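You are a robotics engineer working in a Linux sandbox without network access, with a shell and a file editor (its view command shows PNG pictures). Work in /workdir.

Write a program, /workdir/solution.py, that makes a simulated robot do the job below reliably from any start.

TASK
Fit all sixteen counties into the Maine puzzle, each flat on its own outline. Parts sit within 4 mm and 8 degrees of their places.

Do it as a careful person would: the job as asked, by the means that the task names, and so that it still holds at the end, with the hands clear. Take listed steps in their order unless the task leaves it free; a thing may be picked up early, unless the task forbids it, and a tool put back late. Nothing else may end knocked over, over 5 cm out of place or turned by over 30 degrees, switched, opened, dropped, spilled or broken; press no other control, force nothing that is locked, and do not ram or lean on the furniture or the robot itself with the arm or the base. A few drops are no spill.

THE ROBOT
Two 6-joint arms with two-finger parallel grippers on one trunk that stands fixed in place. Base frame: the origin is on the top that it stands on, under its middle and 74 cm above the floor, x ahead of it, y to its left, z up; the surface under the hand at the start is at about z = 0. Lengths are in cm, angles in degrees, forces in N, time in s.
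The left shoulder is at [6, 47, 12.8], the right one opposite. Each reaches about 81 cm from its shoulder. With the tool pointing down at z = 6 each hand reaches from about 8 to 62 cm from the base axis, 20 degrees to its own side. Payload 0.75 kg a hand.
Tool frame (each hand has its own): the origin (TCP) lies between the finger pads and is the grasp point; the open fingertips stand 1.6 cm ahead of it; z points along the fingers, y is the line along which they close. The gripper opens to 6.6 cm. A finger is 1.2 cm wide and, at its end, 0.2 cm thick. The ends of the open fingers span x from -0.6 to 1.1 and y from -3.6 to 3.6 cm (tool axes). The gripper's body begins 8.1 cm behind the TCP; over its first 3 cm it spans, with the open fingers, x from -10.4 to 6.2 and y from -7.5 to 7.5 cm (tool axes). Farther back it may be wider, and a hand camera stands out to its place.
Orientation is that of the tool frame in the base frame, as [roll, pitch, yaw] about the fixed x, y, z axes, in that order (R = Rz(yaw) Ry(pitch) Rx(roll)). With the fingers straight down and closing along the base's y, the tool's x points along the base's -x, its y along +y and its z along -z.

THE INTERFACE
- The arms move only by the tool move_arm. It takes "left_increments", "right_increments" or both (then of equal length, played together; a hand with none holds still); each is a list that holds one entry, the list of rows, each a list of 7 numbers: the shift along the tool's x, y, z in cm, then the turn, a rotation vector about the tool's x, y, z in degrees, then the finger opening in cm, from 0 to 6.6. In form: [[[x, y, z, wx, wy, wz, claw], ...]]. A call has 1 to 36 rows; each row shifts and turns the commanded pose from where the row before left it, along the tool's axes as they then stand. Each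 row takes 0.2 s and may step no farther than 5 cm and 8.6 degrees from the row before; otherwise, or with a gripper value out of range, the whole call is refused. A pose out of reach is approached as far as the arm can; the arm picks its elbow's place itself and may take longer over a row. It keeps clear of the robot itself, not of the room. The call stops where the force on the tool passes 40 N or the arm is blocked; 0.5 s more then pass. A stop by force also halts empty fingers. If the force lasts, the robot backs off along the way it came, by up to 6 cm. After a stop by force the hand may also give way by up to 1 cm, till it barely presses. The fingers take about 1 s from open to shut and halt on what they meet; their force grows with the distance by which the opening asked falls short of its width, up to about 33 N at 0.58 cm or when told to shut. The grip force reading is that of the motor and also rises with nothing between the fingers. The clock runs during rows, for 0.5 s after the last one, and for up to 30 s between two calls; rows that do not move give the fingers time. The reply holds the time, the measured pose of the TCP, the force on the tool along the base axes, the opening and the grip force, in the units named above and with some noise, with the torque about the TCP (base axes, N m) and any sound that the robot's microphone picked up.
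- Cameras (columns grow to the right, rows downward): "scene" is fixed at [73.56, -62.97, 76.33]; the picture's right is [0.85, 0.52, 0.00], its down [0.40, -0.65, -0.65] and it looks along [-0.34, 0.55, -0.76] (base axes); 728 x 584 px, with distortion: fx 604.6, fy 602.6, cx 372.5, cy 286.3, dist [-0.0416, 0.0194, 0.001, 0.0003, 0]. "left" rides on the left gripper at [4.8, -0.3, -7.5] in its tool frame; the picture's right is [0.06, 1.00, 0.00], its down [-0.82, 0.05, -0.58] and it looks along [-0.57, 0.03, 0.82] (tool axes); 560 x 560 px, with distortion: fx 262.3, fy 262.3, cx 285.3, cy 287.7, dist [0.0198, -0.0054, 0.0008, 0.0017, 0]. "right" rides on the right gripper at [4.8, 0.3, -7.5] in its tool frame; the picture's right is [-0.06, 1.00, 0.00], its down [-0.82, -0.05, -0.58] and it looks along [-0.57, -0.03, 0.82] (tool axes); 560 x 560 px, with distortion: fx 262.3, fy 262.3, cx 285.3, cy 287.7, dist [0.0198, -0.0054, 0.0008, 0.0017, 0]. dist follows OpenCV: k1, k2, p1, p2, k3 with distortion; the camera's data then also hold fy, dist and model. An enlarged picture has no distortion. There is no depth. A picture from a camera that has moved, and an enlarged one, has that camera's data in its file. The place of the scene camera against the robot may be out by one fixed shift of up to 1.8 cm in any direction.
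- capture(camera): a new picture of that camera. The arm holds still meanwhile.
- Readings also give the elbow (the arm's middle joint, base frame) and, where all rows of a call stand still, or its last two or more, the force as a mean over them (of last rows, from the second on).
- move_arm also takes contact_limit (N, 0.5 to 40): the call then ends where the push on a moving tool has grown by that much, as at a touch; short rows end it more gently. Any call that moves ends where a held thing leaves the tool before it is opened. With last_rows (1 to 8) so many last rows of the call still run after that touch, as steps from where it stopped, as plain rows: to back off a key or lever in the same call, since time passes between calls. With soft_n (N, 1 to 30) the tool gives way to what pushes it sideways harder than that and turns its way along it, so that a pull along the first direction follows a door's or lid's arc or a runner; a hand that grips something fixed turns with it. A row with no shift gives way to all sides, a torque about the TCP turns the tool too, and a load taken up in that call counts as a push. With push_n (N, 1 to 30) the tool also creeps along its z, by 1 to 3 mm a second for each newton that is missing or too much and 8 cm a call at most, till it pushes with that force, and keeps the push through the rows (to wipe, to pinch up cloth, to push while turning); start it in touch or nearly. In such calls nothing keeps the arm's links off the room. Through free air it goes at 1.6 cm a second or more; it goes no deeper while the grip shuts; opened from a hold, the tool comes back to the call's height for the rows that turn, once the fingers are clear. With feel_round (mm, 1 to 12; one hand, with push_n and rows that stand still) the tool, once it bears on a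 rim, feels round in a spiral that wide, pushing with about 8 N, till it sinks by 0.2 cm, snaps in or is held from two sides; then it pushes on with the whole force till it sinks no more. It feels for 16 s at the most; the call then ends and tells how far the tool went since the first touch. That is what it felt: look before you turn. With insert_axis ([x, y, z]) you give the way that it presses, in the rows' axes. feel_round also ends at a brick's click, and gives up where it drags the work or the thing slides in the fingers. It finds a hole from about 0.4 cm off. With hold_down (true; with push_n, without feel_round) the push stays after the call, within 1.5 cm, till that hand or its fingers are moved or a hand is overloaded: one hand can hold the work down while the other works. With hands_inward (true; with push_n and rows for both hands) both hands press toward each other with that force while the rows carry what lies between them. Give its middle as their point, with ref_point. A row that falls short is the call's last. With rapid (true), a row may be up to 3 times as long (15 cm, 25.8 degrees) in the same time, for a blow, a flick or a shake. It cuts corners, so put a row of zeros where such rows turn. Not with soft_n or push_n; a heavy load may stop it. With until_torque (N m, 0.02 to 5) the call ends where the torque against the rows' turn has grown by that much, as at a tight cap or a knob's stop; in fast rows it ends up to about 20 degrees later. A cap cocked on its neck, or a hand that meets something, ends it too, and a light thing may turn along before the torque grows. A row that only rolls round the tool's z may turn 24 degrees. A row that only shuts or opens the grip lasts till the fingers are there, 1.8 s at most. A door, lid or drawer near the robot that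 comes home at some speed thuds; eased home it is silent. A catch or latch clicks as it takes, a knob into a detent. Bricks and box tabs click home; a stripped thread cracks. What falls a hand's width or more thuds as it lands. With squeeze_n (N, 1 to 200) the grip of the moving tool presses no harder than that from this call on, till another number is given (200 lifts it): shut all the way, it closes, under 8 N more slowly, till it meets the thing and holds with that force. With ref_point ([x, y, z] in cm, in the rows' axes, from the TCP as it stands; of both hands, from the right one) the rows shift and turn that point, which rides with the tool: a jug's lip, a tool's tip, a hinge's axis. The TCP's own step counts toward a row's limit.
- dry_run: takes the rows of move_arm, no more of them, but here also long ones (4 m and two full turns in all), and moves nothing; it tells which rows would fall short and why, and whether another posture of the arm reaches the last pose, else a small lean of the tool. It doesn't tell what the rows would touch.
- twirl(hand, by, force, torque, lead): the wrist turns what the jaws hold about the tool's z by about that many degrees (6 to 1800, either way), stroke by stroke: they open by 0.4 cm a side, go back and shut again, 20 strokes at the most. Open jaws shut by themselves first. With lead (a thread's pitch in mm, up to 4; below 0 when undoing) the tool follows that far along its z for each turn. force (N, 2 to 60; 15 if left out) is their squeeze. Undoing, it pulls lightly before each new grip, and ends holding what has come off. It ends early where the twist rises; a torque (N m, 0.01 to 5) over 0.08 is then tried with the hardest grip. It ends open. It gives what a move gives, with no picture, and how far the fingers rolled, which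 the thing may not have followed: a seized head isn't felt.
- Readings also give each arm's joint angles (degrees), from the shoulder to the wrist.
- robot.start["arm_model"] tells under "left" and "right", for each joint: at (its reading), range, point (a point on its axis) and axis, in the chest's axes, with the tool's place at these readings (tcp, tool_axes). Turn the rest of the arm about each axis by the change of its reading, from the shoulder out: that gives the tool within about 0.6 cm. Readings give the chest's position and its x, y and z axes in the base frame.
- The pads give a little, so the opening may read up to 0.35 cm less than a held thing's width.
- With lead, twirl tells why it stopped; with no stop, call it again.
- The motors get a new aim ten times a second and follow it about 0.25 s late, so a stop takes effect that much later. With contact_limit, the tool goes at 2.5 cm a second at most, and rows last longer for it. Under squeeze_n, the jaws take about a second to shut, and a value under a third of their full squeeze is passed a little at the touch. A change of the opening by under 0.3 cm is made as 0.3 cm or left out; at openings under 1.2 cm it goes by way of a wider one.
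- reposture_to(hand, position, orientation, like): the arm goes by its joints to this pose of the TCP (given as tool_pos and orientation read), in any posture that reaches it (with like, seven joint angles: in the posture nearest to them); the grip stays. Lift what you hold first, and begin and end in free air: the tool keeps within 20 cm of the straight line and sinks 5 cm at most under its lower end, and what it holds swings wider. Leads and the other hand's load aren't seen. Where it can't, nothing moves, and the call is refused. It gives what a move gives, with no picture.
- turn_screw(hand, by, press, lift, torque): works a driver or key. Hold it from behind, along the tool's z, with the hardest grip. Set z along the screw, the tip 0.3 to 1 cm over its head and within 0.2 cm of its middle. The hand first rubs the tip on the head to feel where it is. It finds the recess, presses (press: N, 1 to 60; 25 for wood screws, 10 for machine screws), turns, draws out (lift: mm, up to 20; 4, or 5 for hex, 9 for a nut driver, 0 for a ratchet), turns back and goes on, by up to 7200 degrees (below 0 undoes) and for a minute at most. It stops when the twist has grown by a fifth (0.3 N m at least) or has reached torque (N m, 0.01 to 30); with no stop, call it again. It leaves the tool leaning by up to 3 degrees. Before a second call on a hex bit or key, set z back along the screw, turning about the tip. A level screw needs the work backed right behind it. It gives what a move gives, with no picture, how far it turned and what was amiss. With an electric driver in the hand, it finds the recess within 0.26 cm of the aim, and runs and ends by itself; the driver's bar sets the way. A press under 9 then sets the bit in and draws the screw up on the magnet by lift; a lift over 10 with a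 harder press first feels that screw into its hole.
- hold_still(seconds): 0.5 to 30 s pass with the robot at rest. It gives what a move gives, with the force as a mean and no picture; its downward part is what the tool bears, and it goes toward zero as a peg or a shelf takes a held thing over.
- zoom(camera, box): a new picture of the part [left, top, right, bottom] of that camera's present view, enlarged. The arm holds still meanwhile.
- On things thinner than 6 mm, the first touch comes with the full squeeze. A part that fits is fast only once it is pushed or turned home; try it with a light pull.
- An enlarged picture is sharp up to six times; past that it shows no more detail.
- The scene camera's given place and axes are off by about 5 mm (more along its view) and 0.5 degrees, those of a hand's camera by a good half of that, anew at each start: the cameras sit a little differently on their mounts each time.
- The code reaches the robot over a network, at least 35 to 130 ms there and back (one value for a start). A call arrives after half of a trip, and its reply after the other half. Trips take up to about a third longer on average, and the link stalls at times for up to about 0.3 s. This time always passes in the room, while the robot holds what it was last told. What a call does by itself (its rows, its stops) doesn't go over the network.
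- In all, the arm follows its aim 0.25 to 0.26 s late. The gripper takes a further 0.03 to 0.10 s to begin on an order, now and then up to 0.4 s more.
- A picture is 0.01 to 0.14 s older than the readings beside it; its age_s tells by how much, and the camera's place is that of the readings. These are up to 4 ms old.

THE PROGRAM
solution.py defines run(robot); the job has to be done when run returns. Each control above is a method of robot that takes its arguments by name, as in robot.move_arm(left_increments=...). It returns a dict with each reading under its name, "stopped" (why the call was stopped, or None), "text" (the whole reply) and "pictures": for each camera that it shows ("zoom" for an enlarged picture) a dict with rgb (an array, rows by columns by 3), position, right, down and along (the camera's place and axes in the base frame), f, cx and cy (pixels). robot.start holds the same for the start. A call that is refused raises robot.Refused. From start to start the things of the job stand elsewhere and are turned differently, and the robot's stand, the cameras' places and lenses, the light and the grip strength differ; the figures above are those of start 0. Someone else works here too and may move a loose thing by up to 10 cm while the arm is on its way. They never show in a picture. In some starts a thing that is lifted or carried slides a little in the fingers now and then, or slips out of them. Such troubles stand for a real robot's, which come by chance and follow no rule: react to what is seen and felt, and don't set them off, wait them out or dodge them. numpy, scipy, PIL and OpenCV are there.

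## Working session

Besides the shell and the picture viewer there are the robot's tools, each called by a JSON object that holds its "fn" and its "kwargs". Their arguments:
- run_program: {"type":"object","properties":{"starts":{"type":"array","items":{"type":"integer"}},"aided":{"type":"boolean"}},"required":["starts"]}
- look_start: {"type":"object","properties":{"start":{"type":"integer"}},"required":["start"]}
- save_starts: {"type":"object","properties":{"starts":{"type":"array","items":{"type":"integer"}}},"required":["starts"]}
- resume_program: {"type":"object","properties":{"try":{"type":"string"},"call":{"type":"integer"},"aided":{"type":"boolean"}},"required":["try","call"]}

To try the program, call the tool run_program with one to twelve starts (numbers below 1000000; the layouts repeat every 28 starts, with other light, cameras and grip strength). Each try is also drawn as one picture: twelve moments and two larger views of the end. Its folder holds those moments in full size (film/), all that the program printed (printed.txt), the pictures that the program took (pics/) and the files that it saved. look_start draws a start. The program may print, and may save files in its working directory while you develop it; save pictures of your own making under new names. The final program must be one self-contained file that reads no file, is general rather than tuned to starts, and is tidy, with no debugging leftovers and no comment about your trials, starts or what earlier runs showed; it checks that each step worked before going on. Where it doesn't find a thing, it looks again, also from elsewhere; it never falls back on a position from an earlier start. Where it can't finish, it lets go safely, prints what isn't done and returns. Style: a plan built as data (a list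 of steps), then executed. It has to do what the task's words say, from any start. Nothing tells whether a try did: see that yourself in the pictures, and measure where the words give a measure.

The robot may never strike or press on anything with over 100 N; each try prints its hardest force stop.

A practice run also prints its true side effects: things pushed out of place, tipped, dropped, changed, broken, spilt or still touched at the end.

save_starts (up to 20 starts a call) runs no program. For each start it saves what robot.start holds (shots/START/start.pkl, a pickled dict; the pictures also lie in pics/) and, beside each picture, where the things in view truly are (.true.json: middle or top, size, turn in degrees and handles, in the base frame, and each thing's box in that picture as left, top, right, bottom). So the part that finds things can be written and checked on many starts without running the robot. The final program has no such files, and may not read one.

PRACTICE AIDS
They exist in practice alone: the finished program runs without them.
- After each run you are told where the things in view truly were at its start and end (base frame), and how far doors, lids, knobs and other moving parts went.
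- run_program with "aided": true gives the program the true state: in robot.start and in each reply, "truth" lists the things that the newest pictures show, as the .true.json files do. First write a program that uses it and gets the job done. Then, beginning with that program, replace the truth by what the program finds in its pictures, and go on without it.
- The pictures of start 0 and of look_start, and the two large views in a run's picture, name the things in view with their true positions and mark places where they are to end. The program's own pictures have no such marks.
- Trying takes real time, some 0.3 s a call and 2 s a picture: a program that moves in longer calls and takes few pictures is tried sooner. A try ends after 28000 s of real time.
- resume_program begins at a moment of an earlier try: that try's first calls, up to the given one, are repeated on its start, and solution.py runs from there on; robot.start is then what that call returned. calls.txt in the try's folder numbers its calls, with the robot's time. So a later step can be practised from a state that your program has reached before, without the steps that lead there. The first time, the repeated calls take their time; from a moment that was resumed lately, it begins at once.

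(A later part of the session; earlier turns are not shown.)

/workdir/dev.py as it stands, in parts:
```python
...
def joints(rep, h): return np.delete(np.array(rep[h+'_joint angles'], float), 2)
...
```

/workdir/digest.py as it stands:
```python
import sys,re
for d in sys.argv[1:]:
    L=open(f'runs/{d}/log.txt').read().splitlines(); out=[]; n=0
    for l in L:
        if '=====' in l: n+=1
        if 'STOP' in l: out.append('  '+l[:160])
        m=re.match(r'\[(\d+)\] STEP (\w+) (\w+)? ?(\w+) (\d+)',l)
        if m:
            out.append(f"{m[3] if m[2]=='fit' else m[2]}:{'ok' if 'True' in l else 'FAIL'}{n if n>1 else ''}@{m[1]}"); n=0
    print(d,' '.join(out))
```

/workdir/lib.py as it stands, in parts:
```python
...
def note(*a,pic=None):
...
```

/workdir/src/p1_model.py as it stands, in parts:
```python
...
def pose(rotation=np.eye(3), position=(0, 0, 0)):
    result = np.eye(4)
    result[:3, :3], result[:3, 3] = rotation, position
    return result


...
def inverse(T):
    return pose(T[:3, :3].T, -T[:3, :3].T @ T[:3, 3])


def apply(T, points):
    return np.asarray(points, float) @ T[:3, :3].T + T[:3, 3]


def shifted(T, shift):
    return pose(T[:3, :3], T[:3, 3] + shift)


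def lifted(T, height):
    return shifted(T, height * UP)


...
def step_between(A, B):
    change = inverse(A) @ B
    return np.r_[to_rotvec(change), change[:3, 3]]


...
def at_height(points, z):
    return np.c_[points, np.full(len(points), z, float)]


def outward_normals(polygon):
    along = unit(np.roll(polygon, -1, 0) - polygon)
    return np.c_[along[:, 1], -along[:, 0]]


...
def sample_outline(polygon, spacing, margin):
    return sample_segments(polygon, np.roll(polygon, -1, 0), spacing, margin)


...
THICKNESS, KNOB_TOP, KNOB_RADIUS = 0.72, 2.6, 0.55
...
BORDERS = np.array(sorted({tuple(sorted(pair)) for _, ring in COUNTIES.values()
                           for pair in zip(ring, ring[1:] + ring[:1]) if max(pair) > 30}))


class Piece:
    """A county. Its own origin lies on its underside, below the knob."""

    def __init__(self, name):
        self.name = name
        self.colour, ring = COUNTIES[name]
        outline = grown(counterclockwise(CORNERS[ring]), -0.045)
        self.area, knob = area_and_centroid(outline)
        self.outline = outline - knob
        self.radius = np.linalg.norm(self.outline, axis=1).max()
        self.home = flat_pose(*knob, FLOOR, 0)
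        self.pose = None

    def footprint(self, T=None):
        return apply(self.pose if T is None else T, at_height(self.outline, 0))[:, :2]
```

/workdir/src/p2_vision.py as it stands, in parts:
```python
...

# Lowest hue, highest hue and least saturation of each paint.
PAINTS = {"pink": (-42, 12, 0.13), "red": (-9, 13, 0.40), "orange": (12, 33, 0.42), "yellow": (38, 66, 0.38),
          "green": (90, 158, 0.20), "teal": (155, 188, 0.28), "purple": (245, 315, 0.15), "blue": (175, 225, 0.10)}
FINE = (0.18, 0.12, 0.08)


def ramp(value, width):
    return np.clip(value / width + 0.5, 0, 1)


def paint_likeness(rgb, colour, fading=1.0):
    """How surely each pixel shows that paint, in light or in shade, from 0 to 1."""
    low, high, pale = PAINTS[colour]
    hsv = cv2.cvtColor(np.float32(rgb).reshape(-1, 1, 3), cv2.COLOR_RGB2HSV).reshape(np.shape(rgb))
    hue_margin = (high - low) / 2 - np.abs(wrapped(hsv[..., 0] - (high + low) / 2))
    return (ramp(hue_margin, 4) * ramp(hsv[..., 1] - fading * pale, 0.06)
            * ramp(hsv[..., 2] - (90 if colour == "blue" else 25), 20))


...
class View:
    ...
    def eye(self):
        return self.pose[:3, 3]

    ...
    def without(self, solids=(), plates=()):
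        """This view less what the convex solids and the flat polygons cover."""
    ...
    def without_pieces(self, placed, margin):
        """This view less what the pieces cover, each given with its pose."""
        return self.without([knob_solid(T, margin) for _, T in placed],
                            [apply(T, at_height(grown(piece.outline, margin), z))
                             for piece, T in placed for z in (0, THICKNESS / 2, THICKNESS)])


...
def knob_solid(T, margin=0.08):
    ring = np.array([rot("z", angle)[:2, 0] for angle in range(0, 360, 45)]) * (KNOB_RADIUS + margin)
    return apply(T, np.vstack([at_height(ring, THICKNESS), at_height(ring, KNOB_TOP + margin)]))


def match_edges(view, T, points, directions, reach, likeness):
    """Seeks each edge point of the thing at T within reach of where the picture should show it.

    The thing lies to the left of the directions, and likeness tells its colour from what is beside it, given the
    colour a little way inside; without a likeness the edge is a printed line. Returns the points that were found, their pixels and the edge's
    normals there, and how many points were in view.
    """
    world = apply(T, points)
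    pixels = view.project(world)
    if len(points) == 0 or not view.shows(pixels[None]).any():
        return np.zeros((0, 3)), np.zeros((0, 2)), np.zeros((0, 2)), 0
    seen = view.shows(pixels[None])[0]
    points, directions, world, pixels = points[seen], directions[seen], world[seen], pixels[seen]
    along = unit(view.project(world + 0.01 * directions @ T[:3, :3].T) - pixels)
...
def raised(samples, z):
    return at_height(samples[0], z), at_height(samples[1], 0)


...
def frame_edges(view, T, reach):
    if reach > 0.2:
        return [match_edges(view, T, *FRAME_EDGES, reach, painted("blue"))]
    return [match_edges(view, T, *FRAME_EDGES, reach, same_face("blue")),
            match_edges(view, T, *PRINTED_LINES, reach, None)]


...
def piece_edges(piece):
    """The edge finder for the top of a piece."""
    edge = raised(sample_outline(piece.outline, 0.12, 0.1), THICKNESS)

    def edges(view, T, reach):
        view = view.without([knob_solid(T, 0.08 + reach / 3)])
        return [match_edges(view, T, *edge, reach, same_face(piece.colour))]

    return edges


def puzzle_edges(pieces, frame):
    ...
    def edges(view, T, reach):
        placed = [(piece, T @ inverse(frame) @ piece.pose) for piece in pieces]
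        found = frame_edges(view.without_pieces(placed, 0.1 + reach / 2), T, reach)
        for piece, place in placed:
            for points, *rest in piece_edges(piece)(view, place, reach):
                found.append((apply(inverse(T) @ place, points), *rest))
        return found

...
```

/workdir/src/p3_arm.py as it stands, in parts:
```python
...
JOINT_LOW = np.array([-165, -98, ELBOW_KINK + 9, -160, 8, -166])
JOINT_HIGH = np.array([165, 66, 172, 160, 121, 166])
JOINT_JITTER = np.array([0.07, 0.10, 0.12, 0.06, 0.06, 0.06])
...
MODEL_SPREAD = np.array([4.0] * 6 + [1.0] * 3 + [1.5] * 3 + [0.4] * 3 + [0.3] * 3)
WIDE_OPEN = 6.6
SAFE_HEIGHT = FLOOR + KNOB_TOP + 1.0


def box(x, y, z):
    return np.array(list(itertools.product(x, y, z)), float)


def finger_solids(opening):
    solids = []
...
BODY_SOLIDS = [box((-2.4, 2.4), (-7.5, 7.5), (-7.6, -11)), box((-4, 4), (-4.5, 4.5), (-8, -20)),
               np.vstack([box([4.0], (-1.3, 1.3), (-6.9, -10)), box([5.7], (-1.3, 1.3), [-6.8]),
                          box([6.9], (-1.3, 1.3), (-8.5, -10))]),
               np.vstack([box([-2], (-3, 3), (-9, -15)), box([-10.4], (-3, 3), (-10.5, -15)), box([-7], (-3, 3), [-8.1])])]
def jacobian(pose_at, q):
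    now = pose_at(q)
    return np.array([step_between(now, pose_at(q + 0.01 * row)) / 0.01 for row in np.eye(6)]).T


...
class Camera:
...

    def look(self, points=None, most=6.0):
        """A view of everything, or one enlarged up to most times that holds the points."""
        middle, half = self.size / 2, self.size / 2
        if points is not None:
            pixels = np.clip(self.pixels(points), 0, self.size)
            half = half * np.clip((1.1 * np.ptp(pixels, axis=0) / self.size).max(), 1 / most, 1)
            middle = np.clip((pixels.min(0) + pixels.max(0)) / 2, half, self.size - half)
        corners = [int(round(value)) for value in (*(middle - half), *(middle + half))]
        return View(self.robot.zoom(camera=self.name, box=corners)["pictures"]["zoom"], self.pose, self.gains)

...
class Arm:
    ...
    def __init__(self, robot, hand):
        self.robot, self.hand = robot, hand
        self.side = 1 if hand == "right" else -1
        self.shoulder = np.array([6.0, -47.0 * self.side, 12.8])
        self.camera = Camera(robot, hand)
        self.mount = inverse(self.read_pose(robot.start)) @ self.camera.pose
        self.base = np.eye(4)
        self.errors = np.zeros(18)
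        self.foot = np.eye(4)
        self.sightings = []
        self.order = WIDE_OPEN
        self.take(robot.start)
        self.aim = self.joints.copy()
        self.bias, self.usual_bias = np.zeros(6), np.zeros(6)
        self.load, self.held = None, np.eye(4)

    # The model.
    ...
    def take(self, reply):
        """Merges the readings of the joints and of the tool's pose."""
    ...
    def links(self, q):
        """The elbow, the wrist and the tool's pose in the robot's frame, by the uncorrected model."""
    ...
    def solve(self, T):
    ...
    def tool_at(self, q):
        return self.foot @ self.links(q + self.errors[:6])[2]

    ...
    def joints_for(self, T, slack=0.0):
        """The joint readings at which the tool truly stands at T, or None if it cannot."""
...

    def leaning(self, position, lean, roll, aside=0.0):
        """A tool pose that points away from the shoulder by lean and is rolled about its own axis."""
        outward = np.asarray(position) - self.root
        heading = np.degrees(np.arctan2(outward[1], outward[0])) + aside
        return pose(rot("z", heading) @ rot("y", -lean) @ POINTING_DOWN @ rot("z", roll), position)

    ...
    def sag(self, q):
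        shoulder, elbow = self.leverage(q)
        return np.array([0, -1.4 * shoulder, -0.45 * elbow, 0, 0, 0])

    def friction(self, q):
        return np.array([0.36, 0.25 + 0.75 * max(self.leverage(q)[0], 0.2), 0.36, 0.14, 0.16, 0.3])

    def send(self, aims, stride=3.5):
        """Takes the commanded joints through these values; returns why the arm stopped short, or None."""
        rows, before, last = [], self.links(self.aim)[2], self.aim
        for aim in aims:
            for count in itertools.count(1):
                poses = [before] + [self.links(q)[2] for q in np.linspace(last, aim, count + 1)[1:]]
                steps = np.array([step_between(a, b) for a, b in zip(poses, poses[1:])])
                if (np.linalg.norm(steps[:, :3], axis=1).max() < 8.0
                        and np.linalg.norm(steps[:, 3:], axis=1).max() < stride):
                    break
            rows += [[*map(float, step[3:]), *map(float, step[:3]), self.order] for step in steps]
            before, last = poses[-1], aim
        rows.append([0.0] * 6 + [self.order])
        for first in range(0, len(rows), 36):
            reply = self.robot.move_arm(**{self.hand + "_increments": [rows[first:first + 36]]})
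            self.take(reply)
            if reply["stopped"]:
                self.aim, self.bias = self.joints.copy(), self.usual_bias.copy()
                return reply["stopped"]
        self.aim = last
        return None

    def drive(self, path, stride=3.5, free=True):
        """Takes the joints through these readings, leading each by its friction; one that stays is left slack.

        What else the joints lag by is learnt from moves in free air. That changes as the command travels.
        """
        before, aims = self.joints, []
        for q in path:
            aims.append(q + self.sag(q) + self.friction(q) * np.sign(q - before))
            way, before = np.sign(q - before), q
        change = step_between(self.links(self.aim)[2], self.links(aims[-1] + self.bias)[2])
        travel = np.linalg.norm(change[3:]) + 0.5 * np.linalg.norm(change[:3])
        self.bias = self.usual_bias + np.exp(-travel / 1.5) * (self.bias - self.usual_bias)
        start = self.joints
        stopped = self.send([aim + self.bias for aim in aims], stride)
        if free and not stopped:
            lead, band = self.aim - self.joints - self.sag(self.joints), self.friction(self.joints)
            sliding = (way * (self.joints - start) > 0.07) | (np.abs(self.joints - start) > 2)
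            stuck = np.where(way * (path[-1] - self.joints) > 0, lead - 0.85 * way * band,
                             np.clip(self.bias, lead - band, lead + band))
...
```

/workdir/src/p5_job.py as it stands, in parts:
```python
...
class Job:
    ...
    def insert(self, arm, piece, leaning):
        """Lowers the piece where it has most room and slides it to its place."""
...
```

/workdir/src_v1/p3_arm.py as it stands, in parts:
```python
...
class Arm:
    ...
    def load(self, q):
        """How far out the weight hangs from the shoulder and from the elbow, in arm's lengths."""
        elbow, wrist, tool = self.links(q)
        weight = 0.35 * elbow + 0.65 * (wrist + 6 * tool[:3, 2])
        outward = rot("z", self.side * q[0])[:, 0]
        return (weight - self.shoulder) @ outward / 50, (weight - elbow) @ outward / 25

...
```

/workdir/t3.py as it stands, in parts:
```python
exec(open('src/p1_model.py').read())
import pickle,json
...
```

View /workdir/start0/pics/000_scene.png

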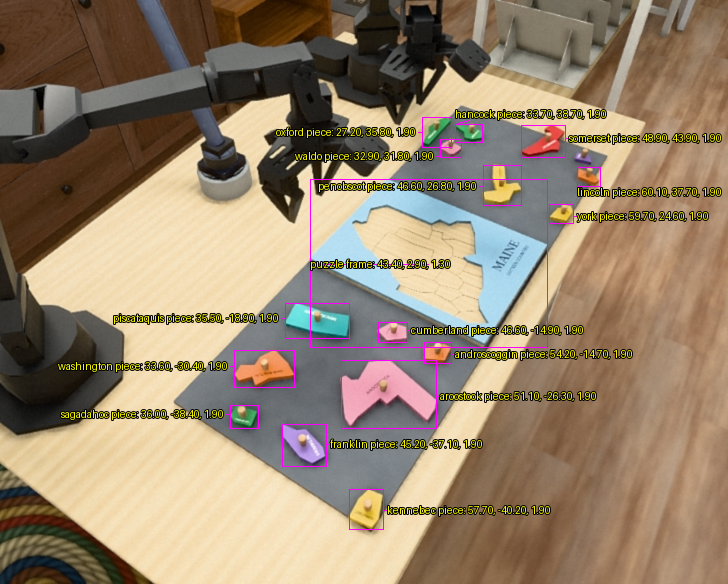

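```bash
cd /workdir && python digest.py 019_start1 019_start12 019_start4 019_start7; grep -n "=====" runs/019_start12/log.txt | head -40; sed -n '/===== York 0/,/===== Aroostook 0/p' runs/019_start12/log.txt | cut -c1-230
```

```text
019_start1 park:ok@2 find_frame:ok@8 calibrate:ok@35 calibrate:ok@62 survey:ok@107 York:FAIL6@293 Oxford:ok@321 Cumberland:ok@348 Aroostook:ok@374 Washington:ok4@592 Hancock:ok@614 Penobscot:ok@645 Piscataquis:ok5@804 Somerset:FAIL6@951 Waldo:ok@981 Knox:ok@1006 Lincoln:ok2@1059
019_start12 park:ok@2 find_frame:ok@8 calibrate:ok@35 calibrate:ok@62 survey:ok@81 York:ok@104 Oxford:ok@135 Cumberland:ok4@235 Aroostook:ok@265 Washington:ok@304 Hancock:ok@328 Penobscot:ok@351 Piscataquis:FAIL6@533 Somerset:ok@559 Waldo:ok@581 Knox:ok@603 Lincoln:FAIL6@749 Sagadahoc:FAIL6@880 Androscoggin:FAIL6@1019 Kennebec:FAIL6@1154 Franklin:FAIL6@1285
019_start4 park:ok@2 find_frame:ok@8 calibrate:ok@35 calibrate:ok@62 survey:ok@90 York:ok2@131 Oxford:ok@158 Cumberland:ok@182 Aroostook:ok@210 Washington:ok3@284 Hancock:ok@308 Penobscot:ok@333 Piscataquis:ok@368 Somerset:ok3@455 Waldo:FAIL6@558 Knox:FAIL6@683 Lincoln:ok5@964 Sagadahoc:FAIL6@1003 Androscoggin:ok@1033 Kennebec:FAIL2@1089 Franklin:FAIL6@1260
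019_start7 park:ok@2 find_frame:ok@8 calibrate:ok@35 calibrate:ok@62 survey:ok@116   [207] STOP move_arm stopped in row 3 (right hand): the arm was blocked (arm near the robot's body); the commanded pose is now the measured one  York:FAIL6@239 Oxford:ok@270   [281] STOP move_arm stopped in row 4 (right hand): the arm was blocked (arm near the robot's body); the commanded pose is now the measured one  Cumberland:FAIL3@347 Aroostook:FAIL6@386 Washington:FAIL6@414 Hancock:ok@443 Penobscot:FAIL6@591 Piscataquis:FAIL6@625 Somerset:ok4@741 Waldo:ok@766 Knox:ok@798 Lincoln:FAIL6@853 Sagadahoc:FAIL6@890 Androscoggin:FAIL6@928 Kennebec:FAIL6@983 Franklin:FAIL6@1017
40:[81] ===== York 0 left lean 35 cost 2.4 False 
70:[104] ===== Oxford 0 left lean 28 cost 1.6 False 
104:[135] ===== Cumberland 0 right lean 10 cost 0.9 False 
136:[162] ===== Cumberland 1 right lean 10 cost 1.0 False 
169:[188] ===== Cumberland 2 right lean 10 cost 1.0 False 
199:[211] ===== Cumberland 3 right lean 10 cost 1.0 False 
231:[235] ===== Aroostook 0 right lean 10 cost 0.6 False 
262:[265] ===== Washington 0 right lean 28 cost 1.5 False 
313:[304] ===== Hancock 0 left lean 10 cost 0.6 False 
345:[328] ===== Penobscot 0 left lean 0 cost 0.5 False 
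375:[351] ===== Piscataquis 0 right lean 10 cost 0.6 False 
395:[378] ===== Piscataquis 1 right lean 10 cost 0.6 False 
415:[412] ===== Piscataquis 2 right lean 10 cost 0.6 False 
435:[446] ===== Piscataquis 3 right lean 10 cost 0.6 False 
456:[474] ===== Piscataquis 4 right lean 10 cost 0.6 False 
476:[500] ===== Piscataquis 5 right lean 10 cost 0.6 False 
496:[533] ===== Somerset 0 left lean 10 cost 0.7 False 
527:[559] ===== Waldo 0 left lean 10 cost 0.7 False 
557:[581] ===== Knox 0 left lean 10 cost 0.8 False 
587:[603] ===== Lincoln 0 left lean 20 cost 1.1 False 
599:[626] ===== Lincoln 1 left lean 20 cost 1.1 False 
611:[651] ===== Lincoln 2 left lean 20 cost 1.1 False 
623:[673] ===== Lincoln 3 left lean 20 cost 1.1 False 
643:[701] ===== Lincoln 4 left lean 20 cost 1.1 False 
655:[724] ===== Lincoln 5 left lean 20 cost 1.1 False 
675:[749] ===== Sagadahoc 0 right lean 20 cost 1.1 False 
687:[770] ===== Sagadahoc 1 right lean 20 cost 1.1 False 
699:[792] ===== Sagadahoc 2 right lean 20 cost 1.1 False 
711:[813] ===== Sagadahoc 3 right lean 20 cost 1.1 False 
723:[838] ===== Sagadahoc 4 right lean 20 cost 1.1 False 
735:[860] ===== Sagadahoc 5 right lean 20 cost 1.1 False 
747:[880] ===== Androscoggin 0 right lean 10 cost 0.7 False 
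759:[905] ===== Androscoggin 1 right lean 10 cost 0.7 False 
771:[928] ===== Androscoggin 2 right lean 10 cost 0.7 False 
783:[954] ===== Androscoggin 3 right lean 10 cost 0.7 False 
795:[976] ===== Androscoggin 4 right lean 10 cost 0.7 False 
807:[998] ===== Androscoggin 5 right lean 10 cost 0.7 False 
819:[1019] ===== Kennebec 0 right lean 10 cost 0.9 False 
831:[1041] ===== Kennebec 1 right lean 10 cost 0.9 False 
843:[1065] ===== Kennebec 2 right lean 10 cost 0.9 False 
[81] ===== York 0 left lean 35 cost 2.4 False 
[83] identify York left (62, 0.91, array([ 28.27, -15.44,   0.71, 124.8 ,   1.42]))  <19>
[85] resight York 54 0.9 [ 0.13 0.07 0.02 0.02 0.02 -0.01] doubt [2.25 2.87 0.44 0.03 0.03 0.05]  <20>
[87] at grasp [ 0.06 -0.41 0.36 -0.12 0.08 0.04] 
[88] width 0.9 
[88] way in [0.3 0.8] [ 0. -0.1] 0.35 
[92] resight York 42 0.81 [ 0.23 -0.35 -0.53 -0.06 0.05 -0.06] doubt [2.77 2.7 0.71 0.03 0.03 0.08]  <21>
[95] frame 164 0.96 [-0.03 0.02 -0.02] 
[96] camera 95 0.97 [-0.07 0.01 0.07 -0.04 -0.05 0.01] doubt [0.19 0.28 0.09 0.07 0.05 0.02] 
[96]    single 31 0.89 [-0.06 -0.24 -0.17 0.34 0.78 1.09] 
[96]    single 74 0.67 [-1.85 -0.45 1.88 0.32 0.75 1.04] 
[96] piece 103 0.68 vs home [ 0.31 -0.4  0.12 0.33 0.78 1.07] change [ 0.36 -0.13 0.21 -0.02 0.  0.01] doubt [0.88 0.56 0.43 0.01 0.02 0.03]  <22>
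[96]  <23>
[96] hover [-0.31 0.4 -0.12 -0.03 0.02 -0.07] 
[97] lowered [ 0.31 -0.04 -0.05 0.02 0.12 -0. ] 
[98] frame 134 0.96 [ 0.01 0.  -0. ] 
[99] camera 92 0.99 [-0.04 -0.06 0.03 -0.03 -0.06 -0.02] doubt [0.17 0.3 0.1 0.07 0.04 0.02] 
[99]    single 35 0.88 [-0.46 0.01 -0.14 0.28 0.68 0.06] 
[99]    single 74 0.88 [3.57 3.44 0.7 0.33 0.58 0.04] 
[99] piece 111 0.91 vs home [-1.23 -0.1 -0.82 0.27 0.7  0.02] change [-0.88 -0.08 -0.83 0.02 0.07 -0. ] doubt [0.62 0.53 0.32 0.01 0.02 0.02]  <24>
[99]  <25>
[99] slide [ 1.23 0.1  0.82 -0.26 -0.8 -0.04] 
[100] slide [ 2.63 -0.86 -0.68 -0.01 -0.01 0.01] 
[103] frame 147 0.97 [-0.02 0.  -0.01] 
[104] camera 103 1.0 [ 0.03 0.11 0.08 -0.07 -0.05 -0.03] doubt [0.19 0.25 0.08 0.06 0.06 0.02] 
[104]    single 34 1.0 [-2.53 0.85 0.38 0.02 -0.1 -0.04] 
[104]    single 64 0.74 [-0.88 0.38 0.08 0.03 -0.08 0. ] 
[104] piece 96 0.79 vs home [-0.64 0.55 0.18 0.04 -0.08 0. ] change [ 2.  -0.31 -0.49 0.03 0.01 0.01] doubt [0.81 0.86 0.35 0.01 0.03 0.02]  <26>
[104]  <27>
[104] STEP fit York True 148 
[104] ===== Oxford 0 left lean 28 cost 1.6 False 
[106] identify Oxford left (130, 0.99, array([ 25.34,  17.15,   0.7 , 158.64,   7.44]))  <28>
[108] resight Oxford 120 1.0 [ 0.56 1.22 0.03 -0.02 -0.02 0.04] doubt [1.08 2.27 0.1 0.03 0.02 0.05]  <29>
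[109] at grasp [ 0.02 0.23 0.28 -0.01 -0.07 0.01] 
[110] width 0.94 
[110] way in [ 1.2 -0.2] [-0.05 -0.03] 0.31 
[113] resight Oxford 77 0.99 [ 0.77 2.47 0.46 0.  -0.01 -0.04] doubt [1.84 2.13 0.22 0.03 0.03 0.08]  <30>
[117] frame 370 0.98 [-0.01 0.01 -0.01] 
[118] camera 129 1.0 [ 0.03 0.03 0.07 -0.01 -0.03 -0.02] doubt [0.08 0.14 0.05 0.04 0.03 0.01] 
[118]    single 79 1.0 [ 0.18 1.32 -0.13 1.25 -0.23 1.2 ] 
[118]    single 155 0.98 [-0.2 -3.87 0.02 1.29 -0.2  1.17] 
[118] piece 227 0.97 vs home [-0.23 -3.86 0.01 1.3 -0.21 1.18] change [-0.15 -4.19 0.18 0.04 0.01 -0.02] doubt [0.25 0.41 0.15 0.01 0.01 0.02]  <31>
[118]  <32>
[122] hover [ 0.48 0.37 -0.21 -0.06 -0.01 -0.15] 
[123] lowered [ 0.14 -0.17 0.22 0.06 -0.05 -0.02] 
[124] frame 337 0.98 [-0.01 0.  0. ] 
[125] camera 113 0.97 [ 0.01 -0.03 0.02 -0.01 -0.05 -0.03] doubt [0.11 0.17 0.07 0.04 0.03 0.01] 
[125]    single 77 0.97 [-0.03 1.06 0.13 1.14 -0.18 0.02] 
[125]    single 146 0.96 [-0.15 0.08 0.19 1.17 -0.22 0.06] 
[125] piece 221 0.96 vs home [-0.19 0.14 0.17 1.15 -0.17 0.01] change [-0.02 -0.02 0.41 0.03 0.04 -0.03] doubt [0.29 0.47 0.15 0.01 0.01 0.02]  <33>
[125]  <34>
[125] slide [ 0.19 -0.14 -0.17 -1.2  0.15 -0.01] 
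[126] slide [-0.9 -1.15 -0.05 -0.4  0.19 -0.08] 
[127] slide [ 0.51 -1.12 0.1 -0.16 0.22 -0.06] 
[128] slide [ 0.25 -1.37 0.33 -0.13 0.22 -0.07] 
[129] slide [-0.04 -1.52 0.63 -0.12 0.21 -0.07] 
[130] slide [-0.08 -1.54 0.63 -0.12 0.2 -0.07] 
[134] frame 327 0.98 [ 0.01 -0.01 0. ] 
[135] camera 137 1.0 [ 0.03 0.03 -0.  -0.05 -0.03 -0.01] doubt [0.07 0.16 0.05 0.04 0.03 0.02] 
[135]    single 96 0.95 [-0.39 1.86 1.28 0.08 -0.22 0.04] 
[135]    single 158 0.98 [-0.32 0.2  1.43 0.1 -0.22 0.03] 
[135] piece 250 0.96 vs home [-0.21 0.12 1.34 0.09 -0.2  0.01] change [-0.31 -1.43 1.97 0.03 0.02 -0.05] doubt [0.28 0.47 0.13 0.01 0.01 0.02]  <35>
[135]  <36>
[135] STEP fit Oxford True 184 
[135] ===== Cumberland 0 right lean 10 cost 0.9 False 
[138] identify Cumberland right (113, 1.0, array([-17.41,  -4.96,   0.71, 164.12,   0.36]))  <37>
[140] resight Cumberland 110 1.0 [-0.08 0.09 -0.04 0.03 0.  0. ] doubt [0.98 1.17 0.26 0.01 0.01 0.03]  <38>
[141] at grasp [-0.14 0.11 0.13 -0.04 -0.02 0. ] 
[142] width 0.93 
[142] way in [1. 0.9] [0.25 0.07] 0.36 
[145] resight Cumberland 43 0.72 [ 1.03 0.87 0.1 -0.02 0.01 -0.04] doubt [1.71 2.51 0.51 0.03 0.03 0.06]  <39>
[147] frame 255 0.97 [ 0.01 0.01 -0.02] 
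[148] camera 141 1.0 [-0.02 -0.03 -0.01 -0.  -0.04 0.03] doubt [0.08 0.08 0.06 0.03 0.02 0.01] 
[148]    single 45 1.0 [0.83 0.4 0.04 1.12 0.79 1.28] 
[148]    single 108 0.88 [-0.64 -0.82 0.1  1.1  0.86 1.28] 
[148] piece 153 0.91 vs home [-0.39 -0.7  0.23 1.13 0.77 1.37] change [-0.09 -0.54 0.11 0.05 -0.08 0.11] doubt [0.5 0.45 0.29 0.01 0.01 0.01]  <40>
[148]  <41>
[151] hover [ 0.37 0.95 -0.2 -0.01 -0.05 0.07] 
[152] lowered [ 0.02 0.14 0.08 0.18 -0.09 -0.09] 
[153] frame 232 0.98 [-0.01 0.01 -0.01] 
[154] camera 125 0.98 [-0.07 -0.05 0.05 -0.01 -0.07 0.01] doubt [0.09 0.08 0.06 0.02 0.02 0.01] 
[154]    single 40 0.91 [ 1.03 0.52 -0.63 0.82 1.02 -0.02] 
[154]    single 120 0.98 [ 0.13 0.27 -0.32 0.81 0.98 0.09] 
[154] piece 160 0.96 vs home [ 0.09 0.32 -0.28 0.81 1.01 0.06] change [ 0.02 0.47 -0.14 -0.04 0.05 0.01] doubt [0.43 0.44 0.28 0.01 0.01 0.02]  <42>
[154]  <43>
[154] slide [-0.09 -0.32 0.28 -0.55 -0.94 -0.06] 
[155] slide [ 2.42 -1.5 -0.38 -0.39 -0.16 -0.11] 
[156] slide [ 2.73 -2.12 0.27 -0.13 -0.07 -0.08] 
[157] slide [ 2.62 -2.48 0.32 0.03 -0.09 -0.09] 
[158] slide [ 2.94 -2.48 0.24 0.01 0.02 -0.1 ] 
[161] frame 235 0.98 [-0.01 -0.  0. ] 
[162] camera 152 1.0 [-0.03 -0.08 -0.01 0.01 -0.05 -0.02] doubt [0.07 0.1 0.06 0.03 0.02 0.01] 
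[162]    single 67 0.99 [-2.14 2.64 -1.23 0.26 0.16 0.1 ] 
[162]    single 59 0.56 [-1.86 3.77 0.84 0.36 0.13 0.11] 
[162] piece 167 0.87 vs home [-0.14 0.6 -1.17 0.28 0.19 0.03] change [ 2.82 -1.85 -0.92 0.04 0.13 -0.06] doubt [0.31 0.38 0.26 0.01 0.01 0.01]  <44>
[162]  <45>
[162] ===== Cumberland 1 right lean 10 cost 1.0 False 
[164] identify Cumberland right (102, 1.0, array([ -6.43, -10.21,   1.44,  -1.23,   0.65]))  <46>
[166] resight Cumberland 92 1.0 [-0.01 0.55 -0.05 -0.02 0.02 -0.01] doubt [1.14 1.45 0.29 0.01 0.01 0.04]  <47>
[167] at grasp [0.08 0.08 0.01 0.04 0.01 0.08] 
[168] width 0.94 
[168] way in [1. 0.9] [0.25 0.07] 0.36 
[171] resight Cumberland 58 0.89 [ 2.08 1.26 1.96 -0.01 0.02 -0.01] doubt [1.79 2.54 0.59 0.03 0.02 0.06]  <48>
[173] frame 262 0.99 [ 0.  0.01 -0.02] 
[174] camera 135 1.0 [-0.08 0.02 0.01 -0.04 -0.05 0.02] doubt [0.09 0.08 0.06 0.03 0.02 0.01] 
[174]    single 48 1.0 [-0.13 -0.22 -0.18 0.95 0.84 1.3 ] 
[174]    single 110 0.89 [-1.03 -1.92 -0.08 0.93 0.92 1.28] 
[174] piece 154 0.9 vs home [-0.83 -1.81 -0.07 0.96 0.82 1.36] change [-0.84 -1.72 -0.43 0.06 -0.08 0.07] doubt [0.47 0.49 0.29 0.01 0.01 0.01]  <49>
[174]  <50>
[175] hover [ 0.7  1.72 -0.2  0.05 -0.02 -0.05] 
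[176] lowered [-0.13 -0.22 0.  0.24 0.02 -0.1 ] 
[177] frame 235 0.99 [ 0.01 0.  -0. ] 
[178] camera 111 0.99 [-0.09 -0.05 0.02 -0.01 -0.06 0.01] doubt [0.09 0.12 0.07 0.03 0.02 0.01] 
[178]    single 47 0.98 [ 0.91 0.58 -0.69 0.73 0.91 0.01] 
[178]    single 114 0.93 [ 0.02 1.  -0.15 0.72 0.88 0.09] 
[178] piece 157 0.92 vs home [ 0.  1.06 -0.22 0.72 0.89 0.08] change [-0.22 0.86 -0.18 -0.06 0.04 0.01] doubt [0.44 0.44 0.28 0.01 0.01 0.01]  <51>
[178]  <52>
[178] slide [-0.  -1.06 0.22 -0.47 -0.82 -0.09] 
[179] slide [ 1.81 -2.15 -0.22 -0.22 -0.24 -0.15] 
[180] slide [ 2.08 -2.62 -0.02 -0.06 -0.13 -0.15] 
[181] slide [ 0.87 -1.42 0.29 -0.08 -0.1 -0.08] 
[182] slide [ 1.03 -1.56 0.13 -0.06 -0.06 -0.08] 
[183] slide [ 1.03 -1.56 0.13 -0.06 -0.06 -0.08] 
[187] frame 240 1.0 [-0.01 -0.  -0. ] 
[188] camera 150 1.0 [-0.04 -0.03 -0.01 -0.01 -0.04 0.01] doubt [0.07 0.09 0.06 0.03 0.02 0.01] 
[188]    single 74 1.0 [-0.81 1.54 -0.17 0.29 0.18 0.03] 
[188]    single 61 0.58 [-0.44 0.78 1.09 0.34 0.11 0.1 ] 
[188] piece 174 0.88 vs home [-0.15 0.46 -0.14 0.3  0.19 0.03] change [ 0.87 -1.11 -0.  0.  0.05 -0.05] doubt [0.31 0.37 0.26 0.01 0.01 0.01]  <53>
[188]  <54>
[188] ===== Cumberland 2 right lean 10 cost 1.0 False 
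[190] identify Cumberland right (101, 0.99, array([ -6.42, -10.21,   1.44,  -0.18,   0.64]))  <55>
[192] resight Cumberland 98 0.99 [-0.07 0.54 -0.  -0.02 0.03 -0.02] doubt [1.16 1.42 0.28 0.01 0.02 0.04]  <56>
[194] at grasp [-0.4 -0.2 -0.09 0.04 -0.07 0.16] 
[195] width 0.93 
[195] way in [1. 0.9] [0.25 0.07] 0.36 
[198] resight Cumberland 44 0.67 [ 0.84 0.49 0.37 0.01 -0.04 0.02] doubt [1.75 2.52 0.44 0.03 0.03 0.06]  <57>
[201] frame 255 0.99 [ 0.01 0.01 -0.02] 
[202] camera 141 0.99 [-0.08 0.05 -0.04 -0.01 -0.04 0.03] doubt [0.09 0.08 0.06 0.03 0.02 0.01] 
[202]    single 49 1.0 [ 1.79 0.37 -0.17 1.02 0.86 1.05] 
[202]    single 119 0.95 [ 0.65 -0.92 0.14 1.  0.92 1.05] 
[202] piece 168 0.97 vs home [ 0.74 -0.88 0.09 1.02 0.84 1.13] change [ 0.14 -0.53 -0.  0.05 -0.07 0.06] doubt [0.44 0.43 0.27 0.01 0.01 0.01]  <58>
[202]  <59>
[202] hover [-0.74 0.88 -0.09 -0.03 0.06 -0.13] 
[203] lowered [ 0.01 -0.02 -0.06 -0.02 -0.07 -0.09] 
[204] frame 237 1.0 [ 0.01 -0.  -0. ] 
[205] camera 129 0.99 [-0.1 -0.03 0.07 -0.02 -0.05 0.02] doubt [0.08 0.07 0.06 0.02 0.02 0.01] 
[205]    single 45 0.94 [ 1.22 0.78 -0.32 1.02 1.  0.01] 
[205]    single 111 0.89 [-0.07 0.13 -0.24 1.02 0.99 0.07] 
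[205] piece 155 0.9 vs home [ 0.03 0.18 -0.19 1.02 0.98 0.08] change [-0.05 0.12 -0.17 -0.02 0.03 0.03] doubt [0.41 0.42 0.28 0.01 0.01 0.01]  <60>
[205]  <61>
[205] slide [-0.03 -0.18 0.19 -0.77 -0.91 -0.08] 
[206] slide [ 2.  -2.21 -0.33 -0.27 -0.24 -0.11] 
[207] slide [ 2.53 -2.69 0.4 -0.03 -0.01 -0.14] 
[210] frame 240 1.0 [-0. 0. 0.] 
[211] camera 153 1.0 [-0.  -0.02 -0.  -0.01 -0.04 -0. ] doubt [0.07 0.1 0.06 0.03 0.02 0.01] 
[211]    single 69 1.0 [-1.9  2.59 -2.3  0.31 0.19 0.08] 
[211]    single 62 0.58 [-2.1  4.17 0.05 0.42 0.16 0.1 ] 
[211] piece 169 0.88 vs home [-0.17 0.61 -2.37 0.33 0.21 0.03] change [ 2.41 -2.03 -1.97 0.05 0.12 -0.1 ] doubt [0.31 0.39 0.26 0.01 0.01 0.01]  <62>
[211]  <63>
[211] ===== Cumberland 3 right lean 10 cost 1.0 False 
[213] identify Cumberland right (97, 0.99, array([ -6.41, -10.21,   1.41,  -2.35,   0.84]))  <64>
[215] resight Cumberland 96 0.98 [-0.19 0.28 -0.06 -0.  0.03 0.01] doubt [1.16 1.42 0.29 0.01 0.02 0.04]  <65>
[216] at grasp [ 0.11 -0.18 0.1  0.06 0.03 0.15] 
[217] width 0.94 
[217] way in [1. 0.9] [0.25 0.07] 0.36 
[220] resight Cumberland 45 0.71 [ 0.41 0.21 -0.13 0.02 0.  -0.02] doubt [1.67 2.49 0.41 0.03 0.03 0.06]  <66>
[223] frame 256 1.0 [-0.  0.02 -0.02] 
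[224] camera 137 1.0 [-0.04 -0.02 -0.02 -0.02 -0.04 0.01] doubt [0.08 0.08 0.06 0.02 0.02 0.01] 
[224]    single 47 1.0 [1.43 0.33 0.05 1.11 0.77 1.18] 
[224]    single 110 0.89 [ 0.45 -1.35 0.16 1.1  0.83 1.18] 
[224] piece 156 0.92 vs home [ 0.58 -1.25 0.18 1.13 0.75 1.25] change [ 0.7 -0.66 0.26 0.05 -0.06 0.07] doubt [0.46 0.46 0.28 0.01 0.01 0.01]  <67>
[224]  <68>
[225] hover [-1.29 0.89 -0.07 -0.03 -0.1  0.08] 
[226] lowered [ 0.06 -0.03 0.02 -0.01 0.14 -0.11] 
[227] frame 232 1.01 [ 0.01 -0.01 0. ] 
[228] camera 116 0.98 [-0.07 -0.04 0.04 -0.02 -0.06 0.02] doubt [0.08 0.08 0.06 0.02 0.02 0.01] 
[228]    single 42 0.91 [ 0.72 0.54 -0.51 1.01 0.79 0.02] 
[228]    single 104 0.92 [-0.1  0.4 -0.42 1.01 0.76 0.08] 
[228] piece 149 0.94 vs home [-0.17 0.38 -0.39 1.  0.81 0.04] change [-0.18 0.35 -0.31 -0.05 0.07 -0.03] doubt [0.43 0.45 0.28 0.01 0.01 0.02]  <69>
[228]  <70>
[228] slide [ 0.17 -0.38 0.39 -0.74 -0.74 -0.05] 
[229] slide [ 1.74 -2.48 0.04 -0.09 -0.28 -0.14] 
[230] slide [ 0.59 -1.29 0.05 -0.16 -0.24 -0.06] 
[231] slide [ 1.23 -1.65 0.18 0.  0.03 -0.08] 
[234] frame 239 1.0 [-0.01 0.01 -0. ] 
[235] camera 149 0.99 [-0.05 -0.03 0.01 -0.  -0.06 0.02] doubt [0.09 0.09 0.06 0.03 0.02 0.01] 
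[235]    single 69 1.0 [-1.92 0.73 -1.08 0.27 0.09 0.06] 
[235]    single 63 0.61 [ 1.61 2.48 0.89 0.35 -0.03 0.11] 
[235] piece 167 0.87 vs home [-0.16 0.59 -1.07 0.27 0.11 0.02] change [ 1.08 -1.05 -0.88 0.02 0.07 -0.07] doubt [0.31 0.38 0.27 0.01 0.01 0.01]  <71>
[235]  <72>
[235] STEP fit Cumberland True 279 
[235] ===== Aroostook 0 right lean 10 cost 0.6 False 
```

```bash
cd /workdir && cp -r src src_v2 && python - <<'EOF'
import re
def sub(path, old, new, count=1):
    s=open(path).read()
    assert s.count(old)>=1, (path, old)
    open(path,'w').write(s.replace(old,new,count))
p='src/p1_model.py'
sub(p,'''class Piece:
    """A county. Its own origin lies on its underside, below the knob."""
''','''# The order of fitting, and the shift from its outline at which each county leaves most room for those to come.
LEANINGS = {
    "York": (0.0, -0.12), "Oxford": (-0.07, -0.02), "Cumberland": (-0.11, -0.07), "Aroostook": (0.0, 0.07),
    "Washington": (0.04, -0.06), "Hancock": (0.03, 0.06), "Penobscot": (0.05, 0.0), "Piscataquis": (0.05, 0.13),
    "Somerset": (0.09, 0.15), "Waldo": (0.09, 0.05), "Knox": (0.06, 0.1), "Lincoln": (0.13, 0.0),
    "Sagadahoc": (-0.09, -0.09), "Androscoggin": (-0.1, -0.14), "Kennebec": (0.14, -0.02), "Franklin": (0.0, 0.0),
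}


class Setback(Exception):
    """Something did not go as meant, and the step has to start again."""


class Piece:
    """A county. Its own origin lies on its underside, below the knob.

    home and goal are given in the frame's coordinates. pose is where it was last known to be, and found tells
    whether it is still believed to be there.
    """
''')
sub(p,'''        self.pose = None

    def footprint''','''        self.goal = shifted(self.home, [*LEANINGS[name], 0])
        self.pose, self.found, self.seated = None, False, False

    def surroundings(self, margin, T=None):
        return (self.pose if T is None else T)[:3, 3] + (self.radius + margin) * box((-1, 1), (-1, 1), [0])

    def footprint''')
sub(p,'''def outward_normals(''','''def box(x, y, z):
    return np.array(list(itertools.product(x, y, z)), float)


def outward_normals(''')
sub(p,'''for pair in zip(ring, ring[1:] + ring[:1]) if max(pair) > 30}))


''','''for pair in zip(ring, ring[1:] + ring[:1]) if max(pair) > 30}))
''')
p='src/p2_vision.py'
sub(p,'''# Lowest hue, highest hue and least saturation of each paint.
PAINTS = {"pink": (-42, 12, 0.13), "red": (-9, 13, 0.40), "orange": (12, 33, 0.42), "yellow": (38, 66, 0.38),
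          "green": (90, 158, 0.20), "teal": (155, 188, 0.28), "purple": (245, 315, 0.15), "blue": (175, 225, 0.10)}''',
'''# The range of hue and the range of saturation of each paint.
PAINTS = {"pink": (-42, 12, 0.13, 0.72), "red": (-9, 13, 0.40, 1.1), "orange": (12, 33, 0.42, 1.1),
          "yellow": (38, 66, 0.38, 1.1), "green": (90, 158, 0.20, 1.1), "teal": (155, 188, 0.28, 1.1),
          "purple": (245, 315, 0.15, 1.1), "blue": (175, 225, 0.10, 1.1)}''')
sub(p,'''    low, high, pale = PAINTS[colour]''','''    low, high, pale, strong = PAINTS[colour]''')
sub(p,'''    return (ramp(hue_margin, 4) * ramp(hsv[..., 1] - fading * pale, 0.06)
''','''    return (ramp(hue_margin, 4) * ramp(np.minimum(hsv[..., 1] - fading * pale, strong - hsv[..., 1]), 0.06)
''')
sub(p,'''    The thing lies to the left of the directions, and likeness tells its colour from what is beside it, given the
    colour a little way inside; without a likeness the edge is a printed line. Returns the points that were found, their pixels and the edge's
    normals there, and how many points were in view.''','''    The thing lies to the left of the directions, and likeness tells its colour from what is beside it, given the
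    colour a little way inside; without a likeness the edge is a printed line. Returns the points that were found,
    their pixels, the edge's normals there, and how many points were in view.''')
sub(p,'''    edge = raised(sample_outline(piece.outline, 0.12, 0.1), THICKNESS)
''','''    edge = raised(sample_outline(piece.outline, EDGE_PITCH, 0.1), THICKNESS)
''')
sub(p,'''FINE = (0.18, 0.12, 0.08)''','''FINE = (0.18, 0.12, 0.08)
EDGE_PITCH = 0.12''')
sub(p,'''        placed = [(piece, T @ inverse(frame) @ piece.pose) for piece in pieces]
        found = frame_edges(view.without_pieces(placed, 0.1 + reach / 2), T, reach)
        for piece, place in placed:
            for points, *rest in piece_edges(piece)(view, place, reach):
''','''        placed = [(piece, T @ inverse(frame) @ piece.pose) for piece in pieces]
        found = frame_edges(view.without_pieces(placed, 0.1 + reach / 2), T, reach)
        view = view.without([knob_solid(place, 0.08 + reach / 3) for _, place in placed])
        for piece, place in placed:
            for points, *rest in piece_edges(piece)(view, place, reach):
''')
p='src/p3_arm.py'
sub(p,'''def box(x, y, z):
    return np.array(list(itertools.product(x, y, z)), float)


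''','')
sub(p,'''JOINT_HIGH = np.array([165, 66,''','''JOINT_HIGH = np.array([76, 66,''')
sub(p,'''WIDE_OPEN = 6.6
''','''WIDE_OPEN, EMPTY_WIDTH = 6.6, 0.45
''')
sub(p,'''    def look(self, points=None, most=6.0):
        """A view of everything, or one enlarged up to most times that holds the points."""
        middle, half = self.size / 2, self.size / 2
        if points is not None:
            pixels = np.clip(self.pixels(points), 0, self.size)
''','''    def look(self, points=None):
        """A view of everything, or an enlarged one that holds the points, with at most 45 pixels to a centimetre."""
        middle, half = self.size / 2, self.size / 2
        if points is not None:
            most = np.clip(45 * np.linalg.norm(points.mean(0) - self.pose[:3, 3]) / self.focal, 1, 6)
            pixels = np.clip(self.pixels(points), 0, self.size)
''')
sub(p,'''        self.aim = self.joints.copy()
        self.bias, self.usual_bias = np.zeros(6), np.zeros(6)
        self.load, self.held = None, np.eye(4)
''','''        self.aim, self.aim_known = self.joints.copy(), False
        self.bias, self.usual_bias = np.zeros(6), np.zeros(6)
        self.load, self.held, self.taken_at = None, np.eye(4), None
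''')
sub(p,'''    def leaning(self, position''','''    def joints_to_bring(self, target):
        """The joint readings at which the load, or else the knob between the fingers, is at the target."""
        q = self.joints_for(target @ inverse(self.held), 3.0)
        if q is None:
            raise Setback("out of reach")
        return q

    def leaning(self, position''')
s=open(p).read()
i=s.index('    def send(self'); 
s=s[:i]+'''    def send(self, aims, stride=3.5):
        """Takes the commanded joints through these values."""
        rows, before, last = [], self.links(self.aim)[2], self.aim
        for aim in aims:
            for count in itertools.count(1):
                poses = [before] + [self.links(q)[2] for q in np.linspace(last, aim, count + 1)[1:]]
                steps = np.array([step_between(a, b) for a, b in zip(poses, poses[1:])])
                if (np.linalg.norm(steps[:, :3], axis=1).max() < 8.0
                        and np.linalg.norm(steps[:, 3:], axis=1).max() < stride):
                    break
            rows += [[*map(float, step[3:]), *map(float, step[:3]), self.order] for step in steps]
            before, last = poses[-1], aim
        rows.append([0.0] * 6 + [self.order])
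        for first in range(0, len(rows), 36):
            reply = self.robot.move_arm(**{self.hand + "_increments": [rows[first:first + 36]]})
            self.take(reply)
            trouble = reply["stopped"]
            if self.load:
                self.load.pose = self.tool @ self.held
                if self.width < EMPTY_WIDTH:
                    self.load.found, self.load, trouble = False, None, "the piece slipped out"
            if trouble:
                self.aim, self.aim_known, self.bias = self.joints.copy(), False, self.usual_bias.copy()
                raise Setback(trouble)
        self.aim = last

    def drive(self, path, stride=3.5, free=True):
        """Takes the joints through these readings, leading each by its friction; one that stays is left slack.

        What else the joints lag by is learnt from moves in free air. That changes as the command travels.
        """
        before, aims = self.joints, []
        for q in path:
            aims.append(q + self.sag(q) + self.friction(q) * np.sign(q - before))
            way, before = np.sign(q - before), q
        change = step_between(self.links(self.aim)[2], self.links(aims[-1] + self.bias)[2])
        travel = np.linalg.norm(change[3:]) + 0.5 * np.linalg.norm(change[:3])
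        self.bias = self.usual_bias + np.exp(-travel / 1.5) * (self.bias - self.usual_bias)
        start = self.joints
        self.send([aim + self.bias for aim in aims], stride)
        if free:
            lead, band = self.aim - self.joints - self.sag(self.joints), self.friction(self.joints)
            sliding = (way * (self.joints - start) > 0.07) | (np.abs(self.joints - start) > 2)
            stuck = np.where(way * (path[-1] - self.joints) > 0, lead - 0.85 * way * band,
                             np.clip(self.bias, lead - band, lead + band))
            self.bias = np.where(sliding & (way != 0), lead - way * band, stuck)
            if np.abs(self.bias).max() > 3:
                note('BIAS', self.bias, self.joints)  #D
                self.aim_known, self.bias = False, self.usual_bias.copy()
            self.usual_bias += 0.1 * np.clip(self.bias - self.usual_bias, -1, 1) * sliding

    def reposture(self, q):
        """Goes to these joint readings by an absolute order, after which the commanded pose is known."""
        T = self.links(q)[2]
        angles = Rotation.from_matrix(T[:3, :3]).as_euler("xyz", degrees=True)
        self.take(self.robot.reposture_to(hand=self.hand, position=T[:3, 3].tolist(), orientation=angles.tolist(),
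                                          like=np.insert(q, 2, 0).tolist()))
        self.aim, self.aim_known, self.bias = q, True, self.usual_bias.copy()

    def lowest(self, q):
        """The height of the lowest point of the gripper and its load at these joint readings."""
        points = finger_solids(self.order) + BODY_SOLIDS
        if self.load:
            points.append(apply(self.held, at_height(self.load.outline, 0)))
        return apply(self.tool_at(q), np.vstack(points))[:, 2].min()

    def clear(self, q, height=SAFE_HEIGHT):
        """These joint readings, changed if need be so that the gripper and its load are above that height."""
        rise = height - self.lowest(q)
        if rise <= 0:
            return q
        straight = self.joints_for(lifted(self.tool_at(q), rise), 3.0)
        if straight is not None and straight[2] > JOINT_LOW[2] + 6 and np.abs(straight - q).max() < 4 * rise + 2:
            return straight
        reach = np.linalg.norm((self.tool_at(q)[:3, 3] - self.root)[:2])
        return q - np.eye(6)[1] * np.degrees(rise / max(reach, 15))

    def rise(self, height=SAFE_HEIGHT):
        if self.lowest(self.joints) < height - 0.3:
            self.drive([self.clear(self.joints, height)], 1.5)

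    def travel(self, q):
        """Rises clear of the knobs and goes across, to these joint readings or to above them."""
        if not self.aim_known:
            self.rise(SAFE_HEIGHT + 2)
            self.reposture(self.joints + self.sag(self.joints))
        start, end = self.clear(self.joints), self.clear(q)
        path = [self.clear(joints) for joints in np.linspace(start, end, 2 + int(np.abs(end - start).max() / 12))]
        self.drive(path[0 if self.lowest(self.joints) < SAFE_HEIGHT else 1:], 4.0)

    def error(self, target):
        """The step that takes the load, or else the knob between the fingers, to the target."""
        return step_between(self.tool @ self.held, target)

    def move(self, target, stride=3.5, free=True):
        self.drive([self.joints_to_bring(target)], stride, free)

    def nudge(self, target, tolerance, free=True):
        """One step toward the target, by the joints that bring it nearest.

        Each joint that has to move adds some jitter, so those that are not needed stay put.
        """
        wanted = self.error(target) / tolerance
        slopes = jacobian(lambda q: self.tool_at(q) @ self.held, self.joints) / np.array(tolerance)[:, None]
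        options = []
        for chosen in itertools.product((False, True), repeat=6):
            used = slopes * chosen
            change = np.linalg.solve(used.T @ used + 0.05 * np.eye(6), used.T @ wanted) * chosen
            cost = np.sum((used @ change - wanted) ** 2) + np.sum((used * JOINT_JITTER) ** 2)
            options.append((cost if any(chosen) else np.inf, tuple(change)))
        self.drive([self.joints + min(options)[1]], 0.5, free)

    def settle(self, target, tolerance, tries):
        """Nudges until each part of the error lies within the tolerance."""
        for _ in range(tries):
            note('   e', self.error(target))  #D
            if np.all(np.abs(self.error(target)) < tolerance):
                break
            self.nudge(target, tolerance)

    def grip(self, opening):
        self.order = opening
        self.send([])
'''
open(p,'w').write(s)
EOF
cat t12.py | head -80
```

```text
from lib import *
from scipy.optimize import linprog
import sys
P={n:Piece(n) for n in COUNTIES}; N=list(P)
E={}
for n,(c,ring) in COUNTIES.items():
    if area_and_centroid(CORNERS[ring])[0]<0: ring=ring[::-1]
    for a,b in zip(ring,ring[1:]+ring[:1]):
        d=unit(CORNERS[b]-CORNERS[a]); E[(a,b)]=(n,np.array([d[1],-d[0]]))
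C=[(n,E.get((b,a),(None,))[0],nr) for (a,b),(n,nr) in E.items()]
KEEP=.035; MAXG=.17
def solve(order,verbose=False):
    rank={n:i for i,n in enumerate(order)}; ix={n:i*6 for i,n in enumerate(N)}  # gx gy ex ey c cost
    A=[];b=[]
    def con(d,v):
        r=np.zeros(96)
        for k,x in d: r[k:k+np.size(x)]+=x
        A.append(r); b.append(v)
    for n,m,nr in C:
        i=ix[n]
        if m is None: con([(i,nr)],.105-KEEP); con([(i+2,nr),(i+4,1)],.105)
        elif rank[m]<rank[n]: con([(i,nr),(ix[m],-nr)],.09-KEEP); con([(i+2,nr),(ix[m],-nr),(i+4,1)],.09)
    for n in N:
        i=ix[n]
        for a in range(0,360,30):
            u=rot('z',a)[:2,0]; con([(i,u)],MAXG); con([(i+2,u),(i,-u)],1.0)
        f=lambda c:np.exp(-((c-P[n].radius*.005)/.11)**2)
        ks=np.array([.1,.13,.16,.2,.25,.3])+P[n].radius*.005
        for c0,c1 in zip(ks,ks[1:]):
            s=(f(c1)-f(c0))/(c1-c0); con([(i+4,s),(i+5,-1)],s*c0-f(c0))
    c=np.zeros(96); c[5::6]=1
    r=linprog(c,np.array(A),b,bounds=[(None,None)]*4*1 and [((0,None) if k%6==5 else (None,.35) if k%6==4 else (None,None)) for k in range(96)])
    if verbose:
        for n in order: print(f'{n:13s}',r.x[ix[n]:ix[n]+6].round(2),round(P[n].radius,1))
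    return r.fun
def score(order):
    late=sum(1 for i,n in enumerate(order) for m in order[:i] if P[n].home[1,3]<-4 and P[m].home[1,3]>P[n].home[1,3]+1.5 and np.linalg.norm(P[m].home[:2,3]-P[n].home[:2,3])<6)
    return solve(order)+.02*late
if __name__=='__main__':
    o='York Oxford Cumberland Sagadahoc Lincoln Knox Androscoggin Kennebec Waldo Washington Hancock Franklin Somerset Penobscot Aroostook Piscataquis'.split()
    best=score(o); print(best)
    rng=np.random.default_rng(int(sys.argv[1])); t=time.time(); cur=o; cs=best
    while time.time()-t<200:
        c=list(cur); x=c.pop(rng.integers(1,16)); c.insert(rng.integers(1,16),x); s=score(c)
        if s<cs+.04*(1-(time.time()-t)/200)*rng.exponential(): cur,cs=c,s
        if s<best: o,best=c,s
    print(best,o); solve(o,True)
```

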